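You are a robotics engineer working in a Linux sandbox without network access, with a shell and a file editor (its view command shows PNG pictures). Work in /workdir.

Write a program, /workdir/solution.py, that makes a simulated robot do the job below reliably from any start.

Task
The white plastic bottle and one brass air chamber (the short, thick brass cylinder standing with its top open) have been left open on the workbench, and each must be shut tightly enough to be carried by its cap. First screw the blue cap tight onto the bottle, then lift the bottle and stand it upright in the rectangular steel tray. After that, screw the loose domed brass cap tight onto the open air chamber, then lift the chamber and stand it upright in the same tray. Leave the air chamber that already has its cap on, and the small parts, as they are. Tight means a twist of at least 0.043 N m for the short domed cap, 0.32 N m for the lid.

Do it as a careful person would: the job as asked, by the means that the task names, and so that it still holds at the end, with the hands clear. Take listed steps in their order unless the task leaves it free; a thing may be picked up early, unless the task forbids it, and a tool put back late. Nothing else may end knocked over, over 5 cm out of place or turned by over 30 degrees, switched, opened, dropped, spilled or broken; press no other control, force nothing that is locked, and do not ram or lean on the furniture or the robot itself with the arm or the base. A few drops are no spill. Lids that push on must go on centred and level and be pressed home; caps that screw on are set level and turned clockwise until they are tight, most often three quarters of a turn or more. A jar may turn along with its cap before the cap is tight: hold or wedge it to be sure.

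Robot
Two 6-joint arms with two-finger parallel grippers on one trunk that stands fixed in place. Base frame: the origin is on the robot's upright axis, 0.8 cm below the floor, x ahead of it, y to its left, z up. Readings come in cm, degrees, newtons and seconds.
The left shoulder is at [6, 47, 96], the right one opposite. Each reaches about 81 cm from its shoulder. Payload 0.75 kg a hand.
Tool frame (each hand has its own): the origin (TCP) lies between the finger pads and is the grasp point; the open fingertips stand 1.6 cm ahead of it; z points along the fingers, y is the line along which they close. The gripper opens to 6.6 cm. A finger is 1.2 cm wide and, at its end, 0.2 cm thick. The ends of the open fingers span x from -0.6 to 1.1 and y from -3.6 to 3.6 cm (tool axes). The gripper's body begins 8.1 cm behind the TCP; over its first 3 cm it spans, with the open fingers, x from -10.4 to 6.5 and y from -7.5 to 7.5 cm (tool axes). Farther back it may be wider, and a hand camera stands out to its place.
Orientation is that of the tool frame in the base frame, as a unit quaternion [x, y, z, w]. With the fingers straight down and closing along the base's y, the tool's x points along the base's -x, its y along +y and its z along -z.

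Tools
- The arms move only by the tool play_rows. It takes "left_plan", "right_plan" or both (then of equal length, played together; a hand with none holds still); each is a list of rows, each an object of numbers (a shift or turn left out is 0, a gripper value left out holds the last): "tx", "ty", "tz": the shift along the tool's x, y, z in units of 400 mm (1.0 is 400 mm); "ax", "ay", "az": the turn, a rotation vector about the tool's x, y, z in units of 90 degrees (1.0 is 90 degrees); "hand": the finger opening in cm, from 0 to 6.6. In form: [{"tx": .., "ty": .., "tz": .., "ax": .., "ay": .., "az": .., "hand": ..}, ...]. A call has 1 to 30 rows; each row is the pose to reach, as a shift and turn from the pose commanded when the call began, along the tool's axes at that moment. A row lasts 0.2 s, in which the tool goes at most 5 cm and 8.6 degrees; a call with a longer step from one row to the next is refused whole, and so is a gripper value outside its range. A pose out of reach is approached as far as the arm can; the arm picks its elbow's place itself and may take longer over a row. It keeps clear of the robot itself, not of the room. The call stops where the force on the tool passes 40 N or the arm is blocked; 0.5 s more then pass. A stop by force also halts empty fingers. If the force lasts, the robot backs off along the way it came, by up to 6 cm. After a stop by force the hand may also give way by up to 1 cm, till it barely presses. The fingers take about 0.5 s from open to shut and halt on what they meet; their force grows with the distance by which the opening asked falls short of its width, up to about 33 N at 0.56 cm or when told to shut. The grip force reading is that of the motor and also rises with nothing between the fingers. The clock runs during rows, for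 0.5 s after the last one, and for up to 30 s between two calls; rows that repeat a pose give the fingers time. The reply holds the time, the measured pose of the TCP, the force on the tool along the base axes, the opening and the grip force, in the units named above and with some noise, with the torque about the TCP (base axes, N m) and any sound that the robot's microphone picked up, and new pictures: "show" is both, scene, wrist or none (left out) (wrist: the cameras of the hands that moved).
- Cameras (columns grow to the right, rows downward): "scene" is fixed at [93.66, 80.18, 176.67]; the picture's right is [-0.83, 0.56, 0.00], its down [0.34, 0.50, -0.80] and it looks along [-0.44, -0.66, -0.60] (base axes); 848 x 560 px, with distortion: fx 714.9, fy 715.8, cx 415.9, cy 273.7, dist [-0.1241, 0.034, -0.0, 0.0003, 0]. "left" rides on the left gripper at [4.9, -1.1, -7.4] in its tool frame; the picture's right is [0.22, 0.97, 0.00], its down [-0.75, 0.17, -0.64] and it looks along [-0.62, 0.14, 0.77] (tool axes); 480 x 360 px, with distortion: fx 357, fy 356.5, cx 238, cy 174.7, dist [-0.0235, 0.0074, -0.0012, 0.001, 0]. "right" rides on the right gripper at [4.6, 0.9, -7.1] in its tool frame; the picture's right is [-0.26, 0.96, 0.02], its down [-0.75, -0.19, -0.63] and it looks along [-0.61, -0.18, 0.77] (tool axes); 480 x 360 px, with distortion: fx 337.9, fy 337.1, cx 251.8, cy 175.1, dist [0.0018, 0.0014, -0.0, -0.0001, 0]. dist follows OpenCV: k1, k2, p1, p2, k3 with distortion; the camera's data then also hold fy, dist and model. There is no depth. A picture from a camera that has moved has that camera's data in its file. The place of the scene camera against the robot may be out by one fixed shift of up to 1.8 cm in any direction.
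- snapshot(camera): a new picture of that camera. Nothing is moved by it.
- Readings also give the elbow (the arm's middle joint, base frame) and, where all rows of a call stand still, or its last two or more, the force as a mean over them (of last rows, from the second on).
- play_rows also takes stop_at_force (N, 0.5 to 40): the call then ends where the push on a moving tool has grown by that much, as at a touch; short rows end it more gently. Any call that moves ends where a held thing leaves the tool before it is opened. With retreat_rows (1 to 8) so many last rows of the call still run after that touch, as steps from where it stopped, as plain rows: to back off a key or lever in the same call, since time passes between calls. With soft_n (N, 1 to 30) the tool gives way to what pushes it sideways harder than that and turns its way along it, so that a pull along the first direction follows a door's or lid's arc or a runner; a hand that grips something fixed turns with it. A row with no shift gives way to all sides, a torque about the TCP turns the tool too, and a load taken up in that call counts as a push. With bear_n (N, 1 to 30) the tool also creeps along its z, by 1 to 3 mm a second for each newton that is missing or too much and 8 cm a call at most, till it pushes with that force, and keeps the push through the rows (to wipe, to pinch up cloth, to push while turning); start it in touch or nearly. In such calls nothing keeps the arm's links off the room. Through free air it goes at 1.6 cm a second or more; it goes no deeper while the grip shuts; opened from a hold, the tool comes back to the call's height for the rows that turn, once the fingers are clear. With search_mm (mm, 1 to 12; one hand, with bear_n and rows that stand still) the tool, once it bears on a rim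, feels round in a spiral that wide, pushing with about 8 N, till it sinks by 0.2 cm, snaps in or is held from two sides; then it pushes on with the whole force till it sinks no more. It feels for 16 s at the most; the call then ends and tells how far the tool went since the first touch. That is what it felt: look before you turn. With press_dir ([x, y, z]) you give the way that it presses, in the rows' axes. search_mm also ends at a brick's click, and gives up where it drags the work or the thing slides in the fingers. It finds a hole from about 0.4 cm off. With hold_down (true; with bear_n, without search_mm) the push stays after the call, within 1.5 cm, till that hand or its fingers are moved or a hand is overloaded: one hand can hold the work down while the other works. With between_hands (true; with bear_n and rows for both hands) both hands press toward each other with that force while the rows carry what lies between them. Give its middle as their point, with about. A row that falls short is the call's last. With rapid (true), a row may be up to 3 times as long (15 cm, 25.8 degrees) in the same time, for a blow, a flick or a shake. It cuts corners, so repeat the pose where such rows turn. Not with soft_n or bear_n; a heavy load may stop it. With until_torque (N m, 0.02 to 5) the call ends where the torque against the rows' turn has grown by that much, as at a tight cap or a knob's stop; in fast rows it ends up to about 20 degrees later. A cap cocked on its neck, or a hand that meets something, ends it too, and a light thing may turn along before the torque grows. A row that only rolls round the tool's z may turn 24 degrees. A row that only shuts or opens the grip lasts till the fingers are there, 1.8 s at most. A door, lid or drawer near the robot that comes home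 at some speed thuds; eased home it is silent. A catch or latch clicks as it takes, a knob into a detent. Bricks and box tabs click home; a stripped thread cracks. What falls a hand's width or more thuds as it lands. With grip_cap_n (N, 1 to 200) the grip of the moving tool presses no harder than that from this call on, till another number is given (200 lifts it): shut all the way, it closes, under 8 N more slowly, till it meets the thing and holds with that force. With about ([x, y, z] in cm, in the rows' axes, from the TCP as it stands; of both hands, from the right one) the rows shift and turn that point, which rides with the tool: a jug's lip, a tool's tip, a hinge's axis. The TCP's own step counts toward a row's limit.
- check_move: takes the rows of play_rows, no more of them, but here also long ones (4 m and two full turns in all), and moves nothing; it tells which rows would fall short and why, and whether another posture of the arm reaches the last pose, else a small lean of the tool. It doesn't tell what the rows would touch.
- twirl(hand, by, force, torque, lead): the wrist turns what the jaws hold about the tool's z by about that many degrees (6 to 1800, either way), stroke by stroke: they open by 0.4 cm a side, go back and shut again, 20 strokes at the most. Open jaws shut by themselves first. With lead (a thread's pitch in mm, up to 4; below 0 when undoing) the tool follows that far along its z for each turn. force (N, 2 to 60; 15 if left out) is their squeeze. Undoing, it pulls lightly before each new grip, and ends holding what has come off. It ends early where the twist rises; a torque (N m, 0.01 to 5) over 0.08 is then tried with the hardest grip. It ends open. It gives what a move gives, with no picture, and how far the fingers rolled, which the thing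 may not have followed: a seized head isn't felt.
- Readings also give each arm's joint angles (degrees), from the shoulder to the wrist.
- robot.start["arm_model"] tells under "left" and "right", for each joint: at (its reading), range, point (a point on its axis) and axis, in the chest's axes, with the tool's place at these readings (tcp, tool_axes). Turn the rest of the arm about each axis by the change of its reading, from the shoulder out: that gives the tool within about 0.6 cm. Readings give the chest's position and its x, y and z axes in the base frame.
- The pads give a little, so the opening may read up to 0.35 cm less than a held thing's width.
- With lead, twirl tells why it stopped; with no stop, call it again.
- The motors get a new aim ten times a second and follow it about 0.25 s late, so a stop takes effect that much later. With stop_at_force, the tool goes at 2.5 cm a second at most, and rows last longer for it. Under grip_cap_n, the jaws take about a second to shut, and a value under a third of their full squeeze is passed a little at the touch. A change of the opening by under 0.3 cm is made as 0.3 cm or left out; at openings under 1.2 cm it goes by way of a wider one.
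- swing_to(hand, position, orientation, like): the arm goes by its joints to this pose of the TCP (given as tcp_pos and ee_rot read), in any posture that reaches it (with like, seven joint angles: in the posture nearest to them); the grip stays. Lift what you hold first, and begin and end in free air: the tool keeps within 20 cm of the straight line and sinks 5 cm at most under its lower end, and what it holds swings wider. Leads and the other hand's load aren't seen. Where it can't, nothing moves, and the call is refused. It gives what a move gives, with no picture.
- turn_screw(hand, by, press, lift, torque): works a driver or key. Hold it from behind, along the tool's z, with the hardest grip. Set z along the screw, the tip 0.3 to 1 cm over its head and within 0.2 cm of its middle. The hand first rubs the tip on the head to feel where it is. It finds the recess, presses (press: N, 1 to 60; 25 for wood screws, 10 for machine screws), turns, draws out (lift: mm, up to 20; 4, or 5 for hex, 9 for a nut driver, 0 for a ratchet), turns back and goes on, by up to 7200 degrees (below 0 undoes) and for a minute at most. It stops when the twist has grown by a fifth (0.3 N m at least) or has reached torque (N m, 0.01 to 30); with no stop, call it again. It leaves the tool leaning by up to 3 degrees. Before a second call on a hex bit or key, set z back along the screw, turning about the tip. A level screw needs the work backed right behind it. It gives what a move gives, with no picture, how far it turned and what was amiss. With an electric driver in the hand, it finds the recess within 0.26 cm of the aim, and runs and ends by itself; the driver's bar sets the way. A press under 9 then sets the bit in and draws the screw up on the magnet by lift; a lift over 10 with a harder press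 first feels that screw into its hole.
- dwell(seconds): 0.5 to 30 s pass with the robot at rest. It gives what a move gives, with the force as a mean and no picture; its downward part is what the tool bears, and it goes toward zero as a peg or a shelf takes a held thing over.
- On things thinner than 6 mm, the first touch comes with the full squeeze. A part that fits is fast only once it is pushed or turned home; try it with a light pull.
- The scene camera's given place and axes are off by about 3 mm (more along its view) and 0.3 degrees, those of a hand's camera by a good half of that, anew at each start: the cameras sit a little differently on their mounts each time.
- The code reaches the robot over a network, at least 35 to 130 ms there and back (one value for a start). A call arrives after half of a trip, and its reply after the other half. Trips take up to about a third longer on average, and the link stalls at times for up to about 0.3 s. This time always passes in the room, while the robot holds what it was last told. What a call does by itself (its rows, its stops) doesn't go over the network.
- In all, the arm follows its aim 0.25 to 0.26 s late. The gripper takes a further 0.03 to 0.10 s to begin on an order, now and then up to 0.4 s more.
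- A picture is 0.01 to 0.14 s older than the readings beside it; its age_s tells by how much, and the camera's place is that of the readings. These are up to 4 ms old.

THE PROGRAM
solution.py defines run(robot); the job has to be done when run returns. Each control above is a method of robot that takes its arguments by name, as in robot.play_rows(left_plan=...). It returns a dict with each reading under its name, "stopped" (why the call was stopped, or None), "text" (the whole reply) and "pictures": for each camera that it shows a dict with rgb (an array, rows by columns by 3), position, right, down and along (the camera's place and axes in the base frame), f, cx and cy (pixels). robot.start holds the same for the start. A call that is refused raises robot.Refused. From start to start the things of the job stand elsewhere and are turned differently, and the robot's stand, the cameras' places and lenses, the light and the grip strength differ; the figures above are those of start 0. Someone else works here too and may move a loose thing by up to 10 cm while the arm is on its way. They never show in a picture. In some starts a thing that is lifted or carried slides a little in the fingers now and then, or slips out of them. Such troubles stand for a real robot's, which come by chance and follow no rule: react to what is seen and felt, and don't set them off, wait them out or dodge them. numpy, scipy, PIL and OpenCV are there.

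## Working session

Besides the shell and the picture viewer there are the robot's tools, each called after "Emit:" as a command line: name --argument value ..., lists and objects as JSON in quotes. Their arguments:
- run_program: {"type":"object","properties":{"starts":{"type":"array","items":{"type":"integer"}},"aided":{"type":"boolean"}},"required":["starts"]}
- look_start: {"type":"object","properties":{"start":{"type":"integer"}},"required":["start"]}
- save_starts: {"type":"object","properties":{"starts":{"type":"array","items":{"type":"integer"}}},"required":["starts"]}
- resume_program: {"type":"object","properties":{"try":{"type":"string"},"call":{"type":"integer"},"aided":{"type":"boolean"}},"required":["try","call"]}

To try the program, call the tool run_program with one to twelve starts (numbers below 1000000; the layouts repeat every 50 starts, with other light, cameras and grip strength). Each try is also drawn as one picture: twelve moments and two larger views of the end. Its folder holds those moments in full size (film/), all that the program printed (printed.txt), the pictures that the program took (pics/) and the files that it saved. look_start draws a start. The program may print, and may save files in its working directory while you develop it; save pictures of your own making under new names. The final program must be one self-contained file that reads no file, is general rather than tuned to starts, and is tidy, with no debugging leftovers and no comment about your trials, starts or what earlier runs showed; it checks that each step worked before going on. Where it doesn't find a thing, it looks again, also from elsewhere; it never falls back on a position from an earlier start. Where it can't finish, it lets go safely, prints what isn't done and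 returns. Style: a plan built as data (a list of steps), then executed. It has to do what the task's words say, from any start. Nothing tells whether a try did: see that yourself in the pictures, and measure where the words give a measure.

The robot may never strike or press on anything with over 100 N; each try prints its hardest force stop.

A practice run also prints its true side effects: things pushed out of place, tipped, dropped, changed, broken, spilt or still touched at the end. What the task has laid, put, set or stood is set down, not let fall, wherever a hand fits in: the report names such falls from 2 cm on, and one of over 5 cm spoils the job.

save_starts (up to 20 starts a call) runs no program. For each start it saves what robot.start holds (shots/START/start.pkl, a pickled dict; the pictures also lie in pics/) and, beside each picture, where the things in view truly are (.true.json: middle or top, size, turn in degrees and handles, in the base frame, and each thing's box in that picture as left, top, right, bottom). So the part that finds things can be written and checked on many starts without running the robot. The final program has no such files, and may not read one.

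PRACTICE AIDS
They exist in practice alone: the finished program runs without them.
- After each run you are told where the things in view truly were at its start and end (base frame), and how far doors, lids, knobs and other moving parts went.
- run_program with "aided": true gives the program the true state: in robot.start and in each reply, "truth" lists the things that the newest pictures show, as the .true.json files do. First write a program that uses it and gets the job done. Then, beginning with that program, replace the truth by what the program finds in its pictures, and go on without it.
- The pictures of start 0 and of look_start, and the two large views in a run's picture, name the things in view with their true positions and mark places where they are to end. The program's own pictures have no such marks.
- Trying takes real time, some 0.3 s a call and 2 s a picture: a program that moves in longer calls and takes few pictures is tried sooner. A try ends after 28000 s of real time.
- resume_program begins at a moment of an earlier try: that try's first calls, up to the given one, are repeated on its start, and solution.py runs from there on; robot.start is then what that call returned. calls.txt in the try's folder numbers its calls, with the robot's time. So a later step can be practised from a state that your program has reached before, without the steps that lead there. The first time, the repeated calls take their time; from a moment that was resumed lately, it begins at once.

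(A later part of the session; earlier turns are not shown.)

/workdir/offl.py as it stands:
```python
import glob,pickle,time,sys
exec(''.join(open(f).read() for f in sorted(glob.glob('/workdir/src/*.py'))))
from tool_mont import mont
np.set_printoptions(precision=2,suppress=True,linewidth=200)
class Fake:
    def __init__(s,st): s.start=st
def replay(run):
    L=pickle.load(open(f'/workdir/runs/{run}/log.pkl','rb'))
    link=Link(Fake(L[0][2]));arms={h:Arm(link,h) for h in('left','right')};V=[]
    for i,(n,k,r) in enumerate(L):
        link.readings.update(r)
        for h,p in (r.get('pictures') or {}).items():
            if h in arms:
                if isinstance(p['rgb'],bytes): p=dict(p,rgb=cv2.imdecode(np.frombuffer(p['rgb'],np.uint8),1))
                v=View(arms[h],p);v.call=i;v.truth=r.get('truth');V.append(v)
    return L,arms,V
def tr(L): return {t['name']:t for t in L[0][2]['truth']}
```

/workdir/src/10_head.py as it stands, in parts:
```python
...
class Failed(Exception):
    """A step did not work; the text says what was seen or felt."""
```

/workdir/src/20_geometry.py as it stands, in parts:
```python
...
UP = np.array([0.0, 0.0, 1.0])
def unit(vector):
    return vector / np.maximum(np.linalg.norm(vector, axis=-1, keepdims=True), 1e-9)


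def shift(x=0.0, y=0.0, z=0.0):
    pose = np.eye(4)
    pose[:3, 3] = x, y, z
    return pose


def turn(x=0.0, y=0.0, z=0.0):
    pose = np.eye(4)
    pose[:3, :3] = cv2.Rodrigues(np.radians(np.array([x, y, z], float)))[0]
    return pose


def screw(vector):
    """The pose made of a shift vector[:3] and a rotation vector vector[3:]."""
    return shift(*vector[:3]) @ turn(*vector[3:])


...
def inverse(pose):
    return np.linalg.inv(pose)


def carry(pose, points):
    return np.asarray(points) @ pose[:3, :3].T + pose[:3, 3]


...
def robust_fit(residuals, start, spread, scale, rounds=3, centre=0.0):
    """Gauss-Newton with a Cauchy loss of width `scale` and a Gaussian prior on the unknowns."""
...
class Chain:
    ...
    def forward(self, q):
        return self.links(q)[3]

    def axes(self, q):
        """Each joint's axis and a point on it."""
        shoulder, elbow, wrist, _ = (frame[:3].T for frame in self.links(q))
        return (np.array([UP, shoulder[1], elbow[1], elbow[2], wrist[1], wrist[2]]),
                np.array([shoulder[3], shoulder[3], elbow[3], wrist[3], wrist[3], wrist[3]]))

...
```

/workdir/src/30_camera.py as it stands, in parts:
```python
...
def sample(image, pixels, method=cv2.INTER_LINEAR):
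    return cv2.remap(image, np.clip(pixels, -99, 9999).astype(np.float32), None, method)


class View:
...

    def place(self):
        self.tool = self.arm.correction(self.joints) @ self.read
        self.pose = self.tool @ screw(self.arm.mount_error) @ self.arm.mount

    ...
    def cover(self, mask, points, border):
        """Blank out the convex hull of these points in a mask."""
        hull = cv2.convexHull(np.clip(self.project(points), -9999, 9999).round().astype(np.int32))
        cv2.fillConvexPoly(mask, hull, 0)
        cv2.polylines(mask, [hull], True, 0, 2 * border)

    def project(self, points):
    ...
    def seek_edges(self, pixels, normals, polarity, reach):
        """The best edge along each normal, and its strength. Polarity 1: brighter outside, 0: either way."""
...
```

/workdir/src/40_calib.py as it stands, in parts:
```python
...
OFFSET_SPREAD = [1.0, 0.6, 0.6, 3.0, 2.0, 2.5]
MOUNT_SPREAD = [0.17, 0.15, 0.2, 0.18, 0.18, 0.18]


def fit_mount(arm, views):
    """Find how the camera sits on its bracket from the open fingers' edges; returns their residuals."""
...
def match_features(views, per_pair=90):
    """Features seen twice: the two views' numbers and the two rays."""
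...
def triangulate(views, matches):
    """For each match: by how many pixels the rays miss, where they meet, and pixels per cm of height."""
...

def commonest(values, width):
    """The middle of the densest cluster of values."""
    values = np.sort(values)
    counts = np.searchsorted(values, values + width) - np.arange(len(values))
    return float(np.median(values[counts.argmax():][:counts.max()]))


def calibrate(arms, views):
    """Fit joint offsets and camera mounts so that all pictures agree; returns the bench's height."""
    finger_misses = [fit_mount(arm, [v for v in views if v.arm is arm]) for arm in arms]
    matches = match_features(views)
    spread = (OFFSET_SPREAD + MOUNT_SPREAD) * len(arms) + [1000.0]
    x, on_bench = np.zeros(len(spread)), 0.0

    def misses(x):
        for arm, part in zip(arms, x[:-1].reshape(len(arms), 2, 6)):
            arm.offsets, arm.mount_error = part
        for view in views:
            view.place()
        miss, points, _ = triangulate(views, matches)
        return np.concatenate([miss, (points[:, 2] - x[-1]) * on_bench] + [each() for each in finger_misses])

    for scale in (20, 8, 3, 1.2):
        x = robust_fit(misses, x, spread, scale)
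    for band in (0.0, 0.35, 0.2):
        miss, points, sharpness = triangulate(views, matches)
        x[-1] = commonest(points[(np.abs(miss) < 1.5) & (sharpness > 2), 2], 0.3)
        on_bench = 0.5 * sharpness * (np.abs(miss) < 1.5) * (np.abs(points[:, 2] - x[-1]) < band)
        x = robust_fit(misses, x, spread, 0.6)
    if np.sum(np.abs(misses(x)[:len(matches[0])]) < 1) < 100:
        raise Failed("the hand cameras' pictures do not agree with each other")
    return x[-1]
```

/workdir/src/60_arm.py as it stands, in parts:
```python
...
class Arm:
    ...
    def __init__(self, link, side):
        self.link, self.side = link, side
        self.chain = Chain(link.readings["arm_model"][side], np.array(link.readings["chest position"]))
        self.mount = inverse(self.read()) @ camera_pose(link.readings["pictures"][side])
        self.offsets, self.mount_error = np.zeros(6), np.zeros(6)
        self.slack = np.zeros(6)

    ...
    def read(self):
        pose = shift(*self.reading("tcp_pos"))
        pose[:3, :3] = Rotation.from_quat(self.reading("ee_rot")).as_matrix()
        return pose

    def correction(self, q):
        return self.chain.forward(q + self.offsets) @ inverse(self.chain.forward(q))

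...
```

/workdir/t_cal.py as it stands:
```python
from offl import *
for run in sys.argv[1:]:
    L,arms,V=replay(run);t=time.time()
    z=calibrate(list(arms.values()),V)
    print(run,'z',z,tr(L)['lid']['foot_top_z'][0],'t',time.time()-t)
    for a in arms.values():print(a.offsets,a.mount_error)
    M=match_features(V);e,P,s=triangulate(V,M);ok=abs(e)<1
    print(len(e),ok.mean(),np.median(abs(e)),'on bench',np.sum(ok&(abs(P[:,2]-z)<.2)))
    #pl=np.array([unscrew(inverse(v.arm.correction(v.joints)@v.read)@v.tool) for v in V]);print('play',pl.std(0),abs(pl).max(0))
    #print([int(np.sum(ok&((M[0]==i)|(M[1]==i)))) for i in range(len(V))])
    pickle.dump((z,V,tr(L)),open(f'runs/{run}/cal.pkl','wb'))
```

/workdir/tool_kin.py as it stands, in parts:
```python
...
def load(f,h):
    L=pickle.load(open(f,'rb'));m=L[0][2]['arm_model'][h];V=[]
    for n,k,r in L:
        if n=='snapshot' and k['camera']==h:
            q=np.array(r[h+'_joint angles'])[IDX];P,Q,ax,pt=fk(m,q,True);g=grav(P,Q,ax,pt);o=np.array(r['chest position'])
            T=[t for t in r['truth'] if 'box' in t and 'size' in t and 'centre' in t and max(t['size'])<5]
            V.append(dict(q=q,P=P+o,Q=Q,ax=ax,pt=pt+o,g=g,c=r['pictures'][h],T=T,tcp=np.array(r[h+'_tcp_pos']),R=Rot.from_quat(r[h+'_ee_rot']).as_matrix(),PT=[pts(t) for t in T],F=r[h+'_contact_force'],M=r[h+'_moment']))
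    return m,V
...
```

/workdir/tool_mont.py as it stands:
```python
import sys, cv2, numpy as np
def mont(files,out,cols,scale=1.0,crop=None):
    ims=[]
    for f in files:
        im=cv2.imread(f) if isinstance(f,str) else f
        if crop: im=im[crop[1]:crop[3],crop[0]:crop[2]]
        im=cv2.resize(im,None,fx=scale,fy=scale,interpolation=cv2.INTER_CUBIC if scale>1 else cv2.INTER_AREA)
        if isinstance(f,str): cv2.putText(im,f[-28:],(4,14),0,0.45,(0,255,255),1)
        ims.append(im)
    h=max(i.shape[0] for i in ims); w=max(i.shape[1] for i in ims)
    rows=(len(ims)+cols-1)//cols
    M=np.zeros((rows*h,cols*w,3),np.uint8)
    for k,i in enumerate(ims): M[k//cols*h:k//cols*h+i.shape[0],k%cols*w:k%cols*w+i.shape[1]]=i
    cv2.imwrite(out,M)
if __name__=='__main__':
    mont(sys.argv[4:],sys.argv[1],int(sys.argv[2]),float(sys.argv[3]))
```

View /workdir/v/a.png

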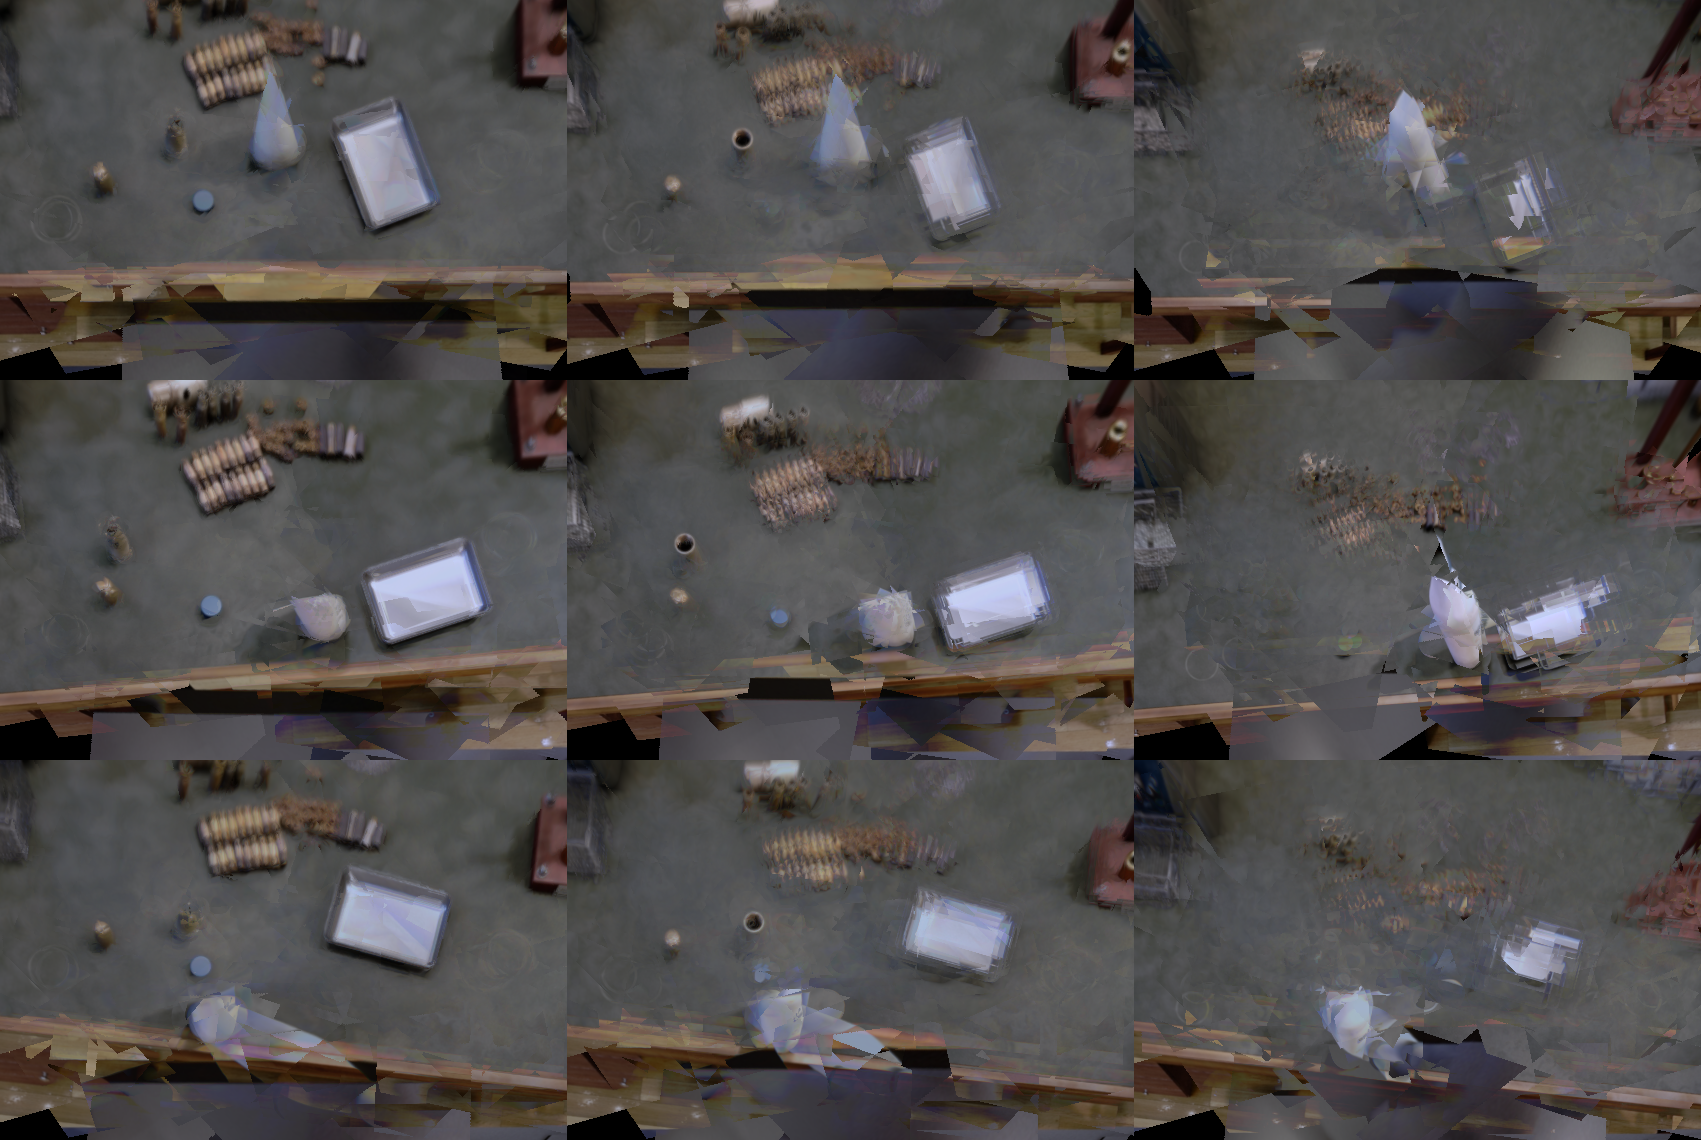

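```bash
cd /workdir; cat > t_cal2.py <<'E'
from offl import *
for run in sys.argv[1:]:
    z,V,T=pickle.load(open(f'runs/{run}/cal.pkl','rb'));arms=list({v.arm.side:v.arm for v in V}.values())
    fm=[fit_mount(a,[v for v in V if v.arm is a]) for a in arms];print(run,'finger',[a.mount_error for a in arms])
    M=match_features(V,20);e,P,s=triangulate(V,M);M=[c[abs(e)<8] for c in M]
    x0=[np.r_[a.offsets,a.mount_error] for a in arms]
    last={}
    for v in V:
        v.dir=np.sign(v.joints-last.get(v.arm.side,v.joints));last[v.arm.side]=v.joints
        ax,pt=v.arm.chain.axes(v.joints);v.g=(np.cross(pt[5]+10*ax[5]-1.5*v.read[:3,0]-pt,-UP)*ax).sum(1)/[1,40,30,10,10,2]
    ai=np.array([arms.index(v.arm) for v in V])
    G=dict(lens=[.01,.01,.01,.01],base=[.3]*6,gain=[.01]*6,back=[.2]*6,sag=[.5]*6,gsign=[.3]*6,link=[.2]*3)
    for use in ([],['lens'],['base'],['gain'],['back'],['sag'],['gsign'],['link'],list(G)):
        sp=OFFSET_SPREAD+MOUNT_SPREAD+sum([G[k] for k in use],[])
        def parts(p):
            o={k:np.zeros(len(G[k])) for k in G};i=12
            for k in use:o[k]=p[i:i+len(G[k])];i+=len(G[k])
            return o
        def f(x,full=False):
            X=x.reshape(2,-1);O=[parts(p) for p in X]
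            for a,p in zip(arms,X):a.offsets,a.mount_error=p[:6],p[6:12]
            for v,i in zip(V,ai):
                o=O[i];c=v.arm.chain;q=v.joints;F0=c.forward(q);l=c.upper,c.fore,c.hand
                c.upper,c.fore,c.hand=l+o['link']
                F=c.forward(q+v.arm.offsets+o['gain']*(q-[0,15,60,0,100,0])+o['back']*v.dir+o['sag']*v.g+o['gsign']*np.tanh(v.g*30));c.upper,c.fore,c.hand=l
                v.pose=shift(*c.shoulder)@screw(o['base'])@shift(*-c.shoulder)@F@inverse(F0)@v.read@screw(v.arm.mount_error)@v.arm.mount
            Ln=np.array([o['lens'] for o in O])
            def ad(r,k):
                l=Ln[ai[k]];u=r[:,:2]/r[:,2:];u=u*(1+l[:,:1]+l[:,3:]*(u*u).sum(1,keepdims=True))+l[:,1:3];return unit(np.c_[u,np.ones(len(u))])
            e,P,s=triangulate(V,[M[0],M[1],ad(M[2],M[0]),ad(M[3],M[1])])
            if full:return e,P,s
            return np.concatenate([e]+[g() for g in fm])
        x=np.concatenate([np.r_[p,np.zeros(len(sp)-12)] for p in x0])
        x=robust_fit(f,x,sp*2,1.5,3);x=robust_fit(f,x,sp*2,.5,5);e,P,s=f(x,True)
        print(use,'cost %.0f med %.3f'%(np.log1p((f(x)/.5)**2).sum(),np.median(abs(e))),'dz %.2f'%(commonest(P[(abs(e)<1)&(s>2),2],.3)-T['lid']['foot_top_z'][0]))
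        for k in use: print('      ',k,*[parts(p)[k]*(100 if k in('lens','gain') else 1) for p in x.reshape(2,-1)])
    print(x.reshape(2,-1)[:,:12])
E
export OMP_NUM_THREADS=1 OPENBLAS_NUM_THREADS=1; python3 t_cal2.py 005_start1 > o1 & python3 t_cal2.py 005_start18; wait; cat o1
```

```text
005_start18 finger [array([ 0.01, -0.06,  0.01,  0.05, -0.06, -0.1 ]), array([-0.29,  0.03,  0.22,  0.08, -0.01, -0.18])]
[] cost 12944 med 0.575 dz 0.18
['lens'] cost 12723 med 0.573 dz 0.13
       lens [ 0.81  0.16 -0.03  1.12] [ 0.65 -0.32  0.05  0.55]
['base'] cost 12931 med 0.574 dz 0.10
       base [ 0.09 -0.02  0.03 -0.2   0.05 -0.04] [-0.09  0.02 -0.03  0.25 -0.05 -0.1 ]
['gain'] cost 12644 med 0.571 dz 0.19
       gain [-0.06 -1.15 -1.3  -0.96 -1.   -0.3 ] [-0.24 -0.15 -0.51 -0.66 -0.65 -0.22]
['back'] cost 12143 med 0.538 dz 0.10
       back [-0.11 -0.02 -0.05 -0.07 -0.09 -0.15] [-0.02 -0.05 -0.01 -0.02 -0.03  0.02]
['sag'] cost 12573 med 0.561 dz -0.22
       sag [ 0.    0.02 -0.81  0.5   1.   -0.83] [ 0.    0.35 -0.53  0.51  0.52 -0.38]
['gsign'] cost 12838 med 0.568 dz 0.24
       gsign [ 0.   -0.07  0.03 -0.05 -0.32 -0.44] [ 0.    0.05 -0.15  0.02 -0.33 -0.19]
['link'] cost 12688 med 0.575 dz 0.33
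       link [-0.08 -0.14 -0.76] [-0.01 -0.17 -0.44]
['lens', 'base', 'gain', 'back', 'sag', 'gsign', 'link'] cost 11258 med 0.491 dz -0.36
       lens [-1.05  0.37  0.   -0.32] [-0.67 -0.28 -0.48  0.09]
       base [ 0.08  0.09  0.34  0.97 -0.05 -0.07] [-0.08 -0.09 -0.34 -0.4   0.05 -0.07]
       gain [ 0.54 -0.44  0.27 -0.11  1.69  0.48] [ 0.12  0.89 -0.18  1.39 -0.33  0.  ]
       back [-0.16  0.   -0.05 -0.07 -0.08 -0.19] [-0.   -0.05 -0.   -0.02 -0.03  0.01]
       sag [0.   0.54 0.82 1.67 1.53 0.05] [ 0.   -0.31 -0.47  1.58  0.26 -0.01]
       gsign [ 0.    0.08 -0.16 -0.04 -0.22  0.48] [ 0.    0.2  -0.02 -0.03  0.32 -0.39]
       link [ 0.32 -0.4   0.04] [-0.12 -0.11 -0.38]
[[-0.76  0.33 -0.66  0.69  0.42 -3.85  0.01 -0.07  0.   -0.09 -0.3  -0.2 ]
 [-0.77  0.81 -0.1   2.46 -0.34  1.17 -0.29  0.03  0.22  0.   -0.3  -0.25]]
005_start1 finger [array([ 0.29, -0.07, -0.22, -0.12,  0.01,  0.15]), array([ 0.12, -0.1 , -0.06,  0.05,  0.04, -0.06])]
[] cost 9116 med 0.391 dz 0.24
['lens'] cost 8977 med 0.383 dz -0.36
       lens [0.35 0.32 0.11 0.06] [ 0.45  0.63 -0.41 -0.57]
['base'] cost 8994 med 0.380 dz -0.33
       base [-0.   -0.3   0.15  0.07 -0.17 -0.1 ] [ 0.    0.3  -0.15  0.18  0.17  0.1 ]
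['gain'] cost 8883 med 0.372 dz -0.29
       gain [-0.2  -0.11 -0.15 -0.42 -0.03 -0.32] [-0.13 -0.58 -1.03 -0.78 -0.79  0.09]
['back'] cost 8518 med 0.349 dz 0.39
       back [-0.04 -0.05 -0.07  0.01 -0.05 -0.06] [-0.01  0.03 -0.   -0.01 -0.02  0.03]
['sag'] cost 8904 med 0.375 dz -0.42
       sag [ 0.    0.05 -0.43  0.26  0.2  -0.64] [ 0.    0.32 -0.69  0.6   0.56 -0.15]
['gsign'] cost 9007 med 0.386 dz 0.00
       gsign [ 0.    0.07  0.03  0.02 -0.71 -0.18] [ 0.    0.16 -0.17  0.1  -0.13 -0.09]
['link'] cost 8924 med 0.378 dz -0.11
       link [ 0.03 -0.1  -0.2 ] [-0.41 -0.26 -0.44]
['lens', 'base', 'gain', 'back', 'sag', 'gsign', 'link'] cost 8146 med 0.324 dz -0.61
       lens [-0.49  0.38 -0.6  -0.56] [-0.24  0.52 -0.42 -0.99]
       base [ 0.   -0.38 -0.11  0.14 -0.09 -0.1 ] [-0.    0.38  0.11 -0.32  0.09  0.09]
       gain [ 0.21  0.79 -0.02 -0.47  0.02 -0.21] [-0.25  0.39  0.87  0.    1.02 -0.1 ]
       back [-0.04 -0.05 -0.07  0.01 -0.05 -0.04] [-0.    0.03 -0.    0.01 -0.01  0.04]
       sag [ 0.   -0.45  0.67  0.23  0.02 -0.02] [ 0.    0.44 -0.37  0.61  1.   -0.01]
       gsign [ 0.    0.2  -0.12 -0.02 -0.52 -0.25] [ 0.    0.1  -0.1   0.04 -0.38 -0.02]
       link [ 0.19  0.21 -0.17] [-0.26  0.01 -0.07]
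[[-1.13  0.8  -0.46  2.38 -0.62 -0.71  0.29 -0.07 -0.22 -0.01  0.02  0.27]
 [ 1.05  0.38 -0.39 -4.6  -2.09 -3.39  0.13 -0.09 -0.07  0.26  0.01  0.08]]
```

```bash
cd /workdir; python3 - <<'E'
s=open('src/40_calib.py').read()
s=s.replace("MOUNT_SPREAD = [0.17, 0.15, 0.2, 0.18, 0.18, 0.18]\n","SAG_SPREAD = [0.2, 0.3, 0.5, 0.5]\nMOUNT_SPREAD = [0.17, 0.15, 0.2, 0.18, 0.18, 0.18]\nPLAY_SPREAD = [0.05, 0.05, 0.05, 0.12, 0.12, 0.12]\n")
s=s[:s.index('def calibrate')]+'''def calibrate(arms, views):
    """Fit joint offsets, sag and camera mounts so that all pictures agree; returns the bench's height."""
    finger_misses = [fit_mount(arm, [v for v in views if v.arm is arm]) for arm in arms]
    matches = match_features(views)
    spread = (OFFSET_SPREAD + SAG_SPREAD + MOUNT_SPREAD) * len(arms) + [1000.0]
    level = len(spread) - 1
    x, on_bench = np.zeros(len(spread)), 0.0

    def misses(x):
        for arm, part in zip(arms, x[:level].reshape(len(arms), -1)):
            arm.offsets, arm.sag, arm.mount_error = np.split(part, [6, 10])
        for view, play in itertools.zip_longest(views, x[level + 1:].reshape(-1, 6), fillvalue=np.zeros(6)):
            view.place(screw(play))
        miss, points, _ = triangulate(views, matches)
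        return np.concatenate([miss, (points[:, 2] - x[level]) * on_bench] + [each() for each in finger_misses])

    for scale in (20, 8, 3, 1.2):
        x = robust_fit(misses, x, spread, scale)
    good = np.abs(misses(x)[:len(matches[0])]) < 4
    matches = [column[good] for column in matches]
    spread, x = spread + PLAY_SPREAD * len(views), np.r_[x, np.zeros(6 * len(views))]
    for band in (0.0, 0.35, 0.2):
        miss, points, sharpness = triangulate(views, matches)
        x[level] = lowest_layer(points[(np.abs(miss) < 1.5) & (sharpness > 2), 2])
        on_bench = 0.5 * sharpness * (np.abs(points[:, 2] - x[level]) < band)
        x = robust_fit(misses, x, spread, 0.6, rounds=2)
    if np.sum(np.abs(misses(x)[:len(matches[0])]) < 1) < 100:
        raise Failed("the hand cameras' pictures do not agree with each other")
    return x[level]


'''
a=s.index('def commonest');b=s.index('def calibrate')
s=s[:a]+'''def lowest_layer(heights, thickness=0.3):
    """The height of the lowest dense layer of points."""
    heights = np.sort(heights)
    counts = np.searchsorted(heights, heights + thickness) - np.arange(len(heights))
    lowest = heights[np.argmax(counts > 0.45 * counts.max())]
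    first = np.argmax(counts * (heights < lowest + 1.3 * thickness))
    return float(np.median(heights[first:first + counts[first]]))


'''+s[b:]
open('src/40_calib.py','w').write(s)
s=open('src/30_camera.py').read()
s=s.replace("def place(self):","def place(self, play=np.eye(4)):").replace("(self.joints) @ self.read","(self.joints) @ self.read @ play")
open('src/30_camera.py','w').write(s)
s=open('src/60_arm.py').read()
s=s.replace("    def correction",'''    def joint_errors(self, q):
        """True minus read joint angles: a fixed offset, and a sag that goes with the hand's leverage."""
        axes, points = self.chain.axes(q)
        lever = points[5] + 0.5 * self.chain.hand * axes[5] - points
        leverage = lever[:, 0] * axes[:, 1] - lever[:, 1] * axes[:, 0]
        return self.offsets + np.r_[0, self.sag / [40, 30, 10, 10], 0] * leverage

    def correction''')
s=s.replace("q + self.offsets","q + self.joint_errors(q)").replace("self.offsets, self.mount_error = np.zeros(6), np.zeros(6)","self.offsets, self.sag, self.mount_error = np.zeros(6), np.zeros(4), np.zeros(6)")
open('src/60_arm.py','w').write(s)
E
cat > src/50_shapes.py <<'E'
# ---------------------------------------------------------------- the things' shapes, and fitting them to pictures

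ROUND = np.linspace(0, 2 * np.pi, 48, endpoint=False) + 0.01


def ring(radius, height, half=(0.0, 0.0)):
    """A level circle; with `half`, a rectangle of these half sides with round corners."""
    out = np.c_[np.cos(ROUND), np.sin(ROUND)]
    return np.c_[radius * out + np.sign(out) * half, np.full(len(out), height)]


class Shape:
    """A thing standing on its foot: convex parts as (radius, height) profiles, and rims with their polarity."""

    def __init__(self, name, parts, rims=(), half=(0.0, 0.0)):
        self.name, self.half = name, np.array(half)
        self.parts = [np.concatenate([ring(r, h, half) for r, h in part]) for part in parts]
        self.rims = [(ring(r, h, half), polarity) for r, h, polarity in rims]
        self.radius, self.height = np.concatenate(parts).max(0)


BOTTLE = Shape("bottle", [[(2.8, 0), (3.1, 0.25), (3.2, 0.7), (3.2, 11.0), (3.0, 12.1), (1.4, 14.7)],
                          [(1.6, 14.7), (1.6, 15.0)], [(1.35, 15.0), (1.35, 16.8)]], [(1.2, 16.8, 1)])
LID = Shape("blue cap", [[(1.6, 0), (1.6, 1.5), (1.52, 1.6)]], [(1.52, 1.6, -1)])
CHAMBER = Shape("air chamber", [[(1.5, 0), (1.5, 0.4)], [(1.4, 0.4), (1.4, 4.2)]], [(1.4, 4.2, -1), (1.15, 4.2, 1)])
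DOME = Shape("domed cap", [[(1.15, 0), (1.15, 0.7)],
                           [(1.35, 0.7), (1.35, 3.2), (1.25, 3.55), (1.0, 3.8), (0.5, 3.95)]])
TRAY = Shape("tray", [[(0.7, 0), (1.4, 2.2)]], [(1.35, 2.2, 0)], half=(7.1, 4.35))


def trace(view, pose, points, spacing=3.0):
    """Points spaced along the outline of a convex part, with its outward normals in the picture."""
    pixels = view.project(carry(pose, points))
    loop = cv2.convexHull(pixels.astype(np.float32), returnPoints=False)[:, 0]
    loop = np.r_[loop, loop[0]]
    sides = np.diff(pixels[loop], axis=0)
    along = np.r_[0, np.cumsum(np.linalg.norm(sides, axis=1))]
    stations = np.linspace(0, along[-1], int(np.clip(along[-1] / spacing, 16, 150)), endpoint=False)
    outline = np.stack([np.interp(stations, along, column) for column in points[loop].T], 1)
    return outline, unit(sides[np.searchsorted(along[1:-1], stations)])[:, ::-1] * [1, -1]


def outline(shape, pose, view, others=()):
    """The shape's visible edges: points in its own frame, normals in the picture and polarities."""
    mask, eye = view.clear.copy(), view.pose[:3, 3]
    for other, other_pose in others:
        if np.linalg.norm(carry(other_pose, other.height / 2 * UP) - eye) < np.linalg.norm(pose[:3, 3] - eye):
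            view.cover(mask, carry(other_pose, np.concatenate(other.parts)), 3)
    eye, pieces = carry(inverse(pose), eye), []
    rims = [(rim, polarity, False) for rim, polarity in shape.rims if eye[2] > rim[0, 2] + 1]
    parts = [(part, 0, True) for part in sorted(shape.parts, key=lambda part: abs(part[:, 2].mean() - eye[2]))]
    for points, polarity, solid in rims + parts:
        edge, normals = trace(view, pose, points)
        seen = sample(mask, view.project(carry(pose, edge))[None], cv2.INTER_NEAREST)[0] > 0
        pieces.append((edge[seen], normals[seen], np.full(seen.sum(), polarity)))
        if solid:
            view.cover(mask, carry(pose, points), 1)
    return [np.concatenate(column) for column in zip(*pieces)]


def find_edges(shape, pose, view, others, doubt):
    """Seek the shape's edges within `doubt` cm of where they should be: points, normals, edges, strengths."""
    points, normals, polarity = outline(shape, pose, view, others)
    if len(points) < 8:
        return None
    reach = np.clip(doubt * view.lens[0, 0] / np.linalg.norm(carry(pose, points.mean(0)) - view.pose[:3, 3]), 2.5, 25)
    return view, points, normals, *view.seek_edges(view.project(carry(pose, points)), normals, polarity, reach), reach


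def edge_misses(pose, view, points, normals, edges):
    return ((view.project(carry(pose, points)) - edges) * normals).sum(1)


def fit_shape(shape, guess, views, spread, doubts=(0.6, 0.3, 0.15, 0.0), others=()):
    """Fit a shape to the pictures' edges. Returns its pose and the share of its outline that lies on an edge."""
    middle = shift(z=shape.height / 2)

    def posed(x):
        return guess @ middle @ screw(x) @ inverse(middle)

    def misses(x):
        pose = posed(x)
        return np.concatenate([edge_misses(pose, *seen) * np.minimum(strength / 2.5, 1) / reach
                               for *seen, strength, reach in found])

    x = np.zeros(6)
    for doubt in doubts:
        found = [each for view in views if (each := find_edges(shape, posed(x), view, others, doubt))]
        if not found:
            return guess, 0.0
        x = robust_fit(misses, x, np.maximum(spread, 1e-4), 0.3, rounds=4)
    hits = np.concatenate([(np.abs(edge_misses(posed(x), *seen)) < 1.2) & (strength > 1.5)
                           for *seen, strength, _ in found])
    return posed(x), hits.sum() / (len(hits) + 10)


E
cat >> offl.py <<'E'
NM={'bottle of cleaning concentrate':BOTTLE,'lid':LID,'air chamber':CHAMBER,'short domed cap':DOME,'steel parts tray':TRAY}
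def draw(shape,pose,v,size=300,others=(),pad=10):
    P,N,_=outline(shape,pose,v,others)
    if len(P)<8: return None
    u=v.project(carry(pose,P));lo,hi=u.min(0),u.max(0);c=(lo+hi)/2;w=(hi-lo).max()+2*pad;s=size/w
    A=np.array([[s,0,size/2-s*c[0]],[0,s,size/2-s*c[1]]])
    im=cv2.warpAffine((255*(v.rgb[...,::-1]/255.)**.75).astype(np.uint8),A,(size,size),flags=cv2.INTER_CUBIC)
    for p in u@A[:,:2].T+A[:,2]: cv2.circle(im,tuple(np.round(p*8).astype(int)),7,(0,255,0),-1,cv2.LINE_AA,3)
    cv2.putText(im,str(getattr(v,'call','')),(2,12),0,.4,(0,255,255))
    return im
E
export OMP_NUM_THREADS=1 OPENBLAS_NUM_THREADS=1; sed -i 's/print(a.offsets,/print(a.offsets,a.sag,/' t_cal.py; python3 t_cal.py 006_start0 006_start3 > o1 & python3 t_cal.py 006_start14; wait; cat o1
cat > t_fit.py <<'E'
from offl import *
ims=[]
for run in sys.argv[1:]:
    z,V,T=pickle.load(open(f'runs/{run}/cal.pkl','rb'))
    for n,sh in NM.items():
        t=T[n] if n in T else dict(T['parts tray'],centre=T['parts tray']['top']);g=shift(*t['centre'][:2],z)@turn(z=t['yaw']);t0=time.time()
        p,s=fit_shape(sh,g,V,[2,2,.5,0,0,10*(sh is TRAY)])
        print(run,n,p[:3,3]-g[:3,3],'%.2f'%s,'%.1f'%(time.time()-t0))
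        if run==sys.argv[1]:
            vs=sorted(V,key=lambda v:-len(outline(sh,p,v)[0]))[:6]
            ims+=[draw(sh,p,v,270) for v in vs]
mont(ims,'v/a.png',6)
E
python3 t_fit.py 006_start3 006_start0 006_start14
```

```text
006_start14 z 88.70221248295944 89.0 t 17.3912513256073
[-0.93  0.1   0.15  2.66 -0.16  0.56] [ 0.06 -0.05  0.01  0.05] [ 0.3  -0.02 -0.27 -0.21  0.06 -0.17]
[-0.33 -0.02  0.39  1.41 -0.7  -0.85] [ 0.    0.11 -0.04 -0.14] [ 0.03  0.03  0.01 -0.13 -0.06 -0.08]
4690 0.6085287846481876 0.43161359084764384 on bench 690
006_start0 z 88.78222608290642 88.8 t 17.967724084854126
[ 1.16 -0.2   0.49 -2.92 -0.8  -1.66] [-0.09  0.11 -0.23  0.02] [ 0.12 -0.2  -0.33 -0.02 -0.21 -0.22]
[ 0.49  0.06 -0.14 -0.73 -0.95  1.09] [ 0.02 -0.06  0.02 -0.05] [ 0.15 -0.15  0.09  0.07  0.05 -0.03]
6120 0.659640522875817 0.37259484716503843 on bench 780
006_start3 z 87.54677697622778 87.7 t 17.69478440284729
[-1.71  0.27  0.    4.52  0.75 -0.45] [ 0.07  0.04 -0.04  0.03] [-0.2   0.31 -0.   -0.24 -0.06 -0.3 ]
[ 0.45  0.58 -0.29 -0.96  1.41  2.21] [-0.07 -0.05  0.06  0.12] [ 0.17  0.03 -0.1  -0.21 -0.03  0.02]
5459 0.6750320571533248 0.3355856706744616 on bench 986
006_start3 bottle of cleaning concentrate [-0.41 -0.03 -0.04] 0.74 0.2
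006_start3 lid [-0.42  0.15 -0.11] 0.85 0.1
006_start3 air chamber [-0.32  0.04 -0.08] 0.61 0.2
006_start3 short domed cap [-0.43  0.26 -0.12] 0.70 0.1
006_start3 steel parts tray [-0.37  0.08  0.02] 0.71 0.2
006_start0 bottle of cleaning concentrate [ 0.25 -0.02 -0.02] 0.74 0.2
006_start0 lid [ 0.17 -0.1  -0.03] 0.86 0.1
006_start0 air chamber [0.16 0.03 0.02] 0.58 0.2
006_start0 short domed cap [ 0.2  -0.11 -0.12] 0.62 0.1
006_start0 steel parts tray [ 0.23  0.13 -0.06] 0.71 0.2
006_start14 bottle of cleaning concentrate [-0.05  0.1   0.07] 0.67 0.2
006_start14 lid [-0.    0.18 -0.02] 0.79 0.1
006_start14 air chamber [-0.12  0.12  0.07] 0.54 0.2
006_start14 short domed cap [ 0.04  0.19 -0.17] 0.51 0.1
006_start14 steel parts tray [-0.09  0.08 -0.04] 0.75 0.2
```

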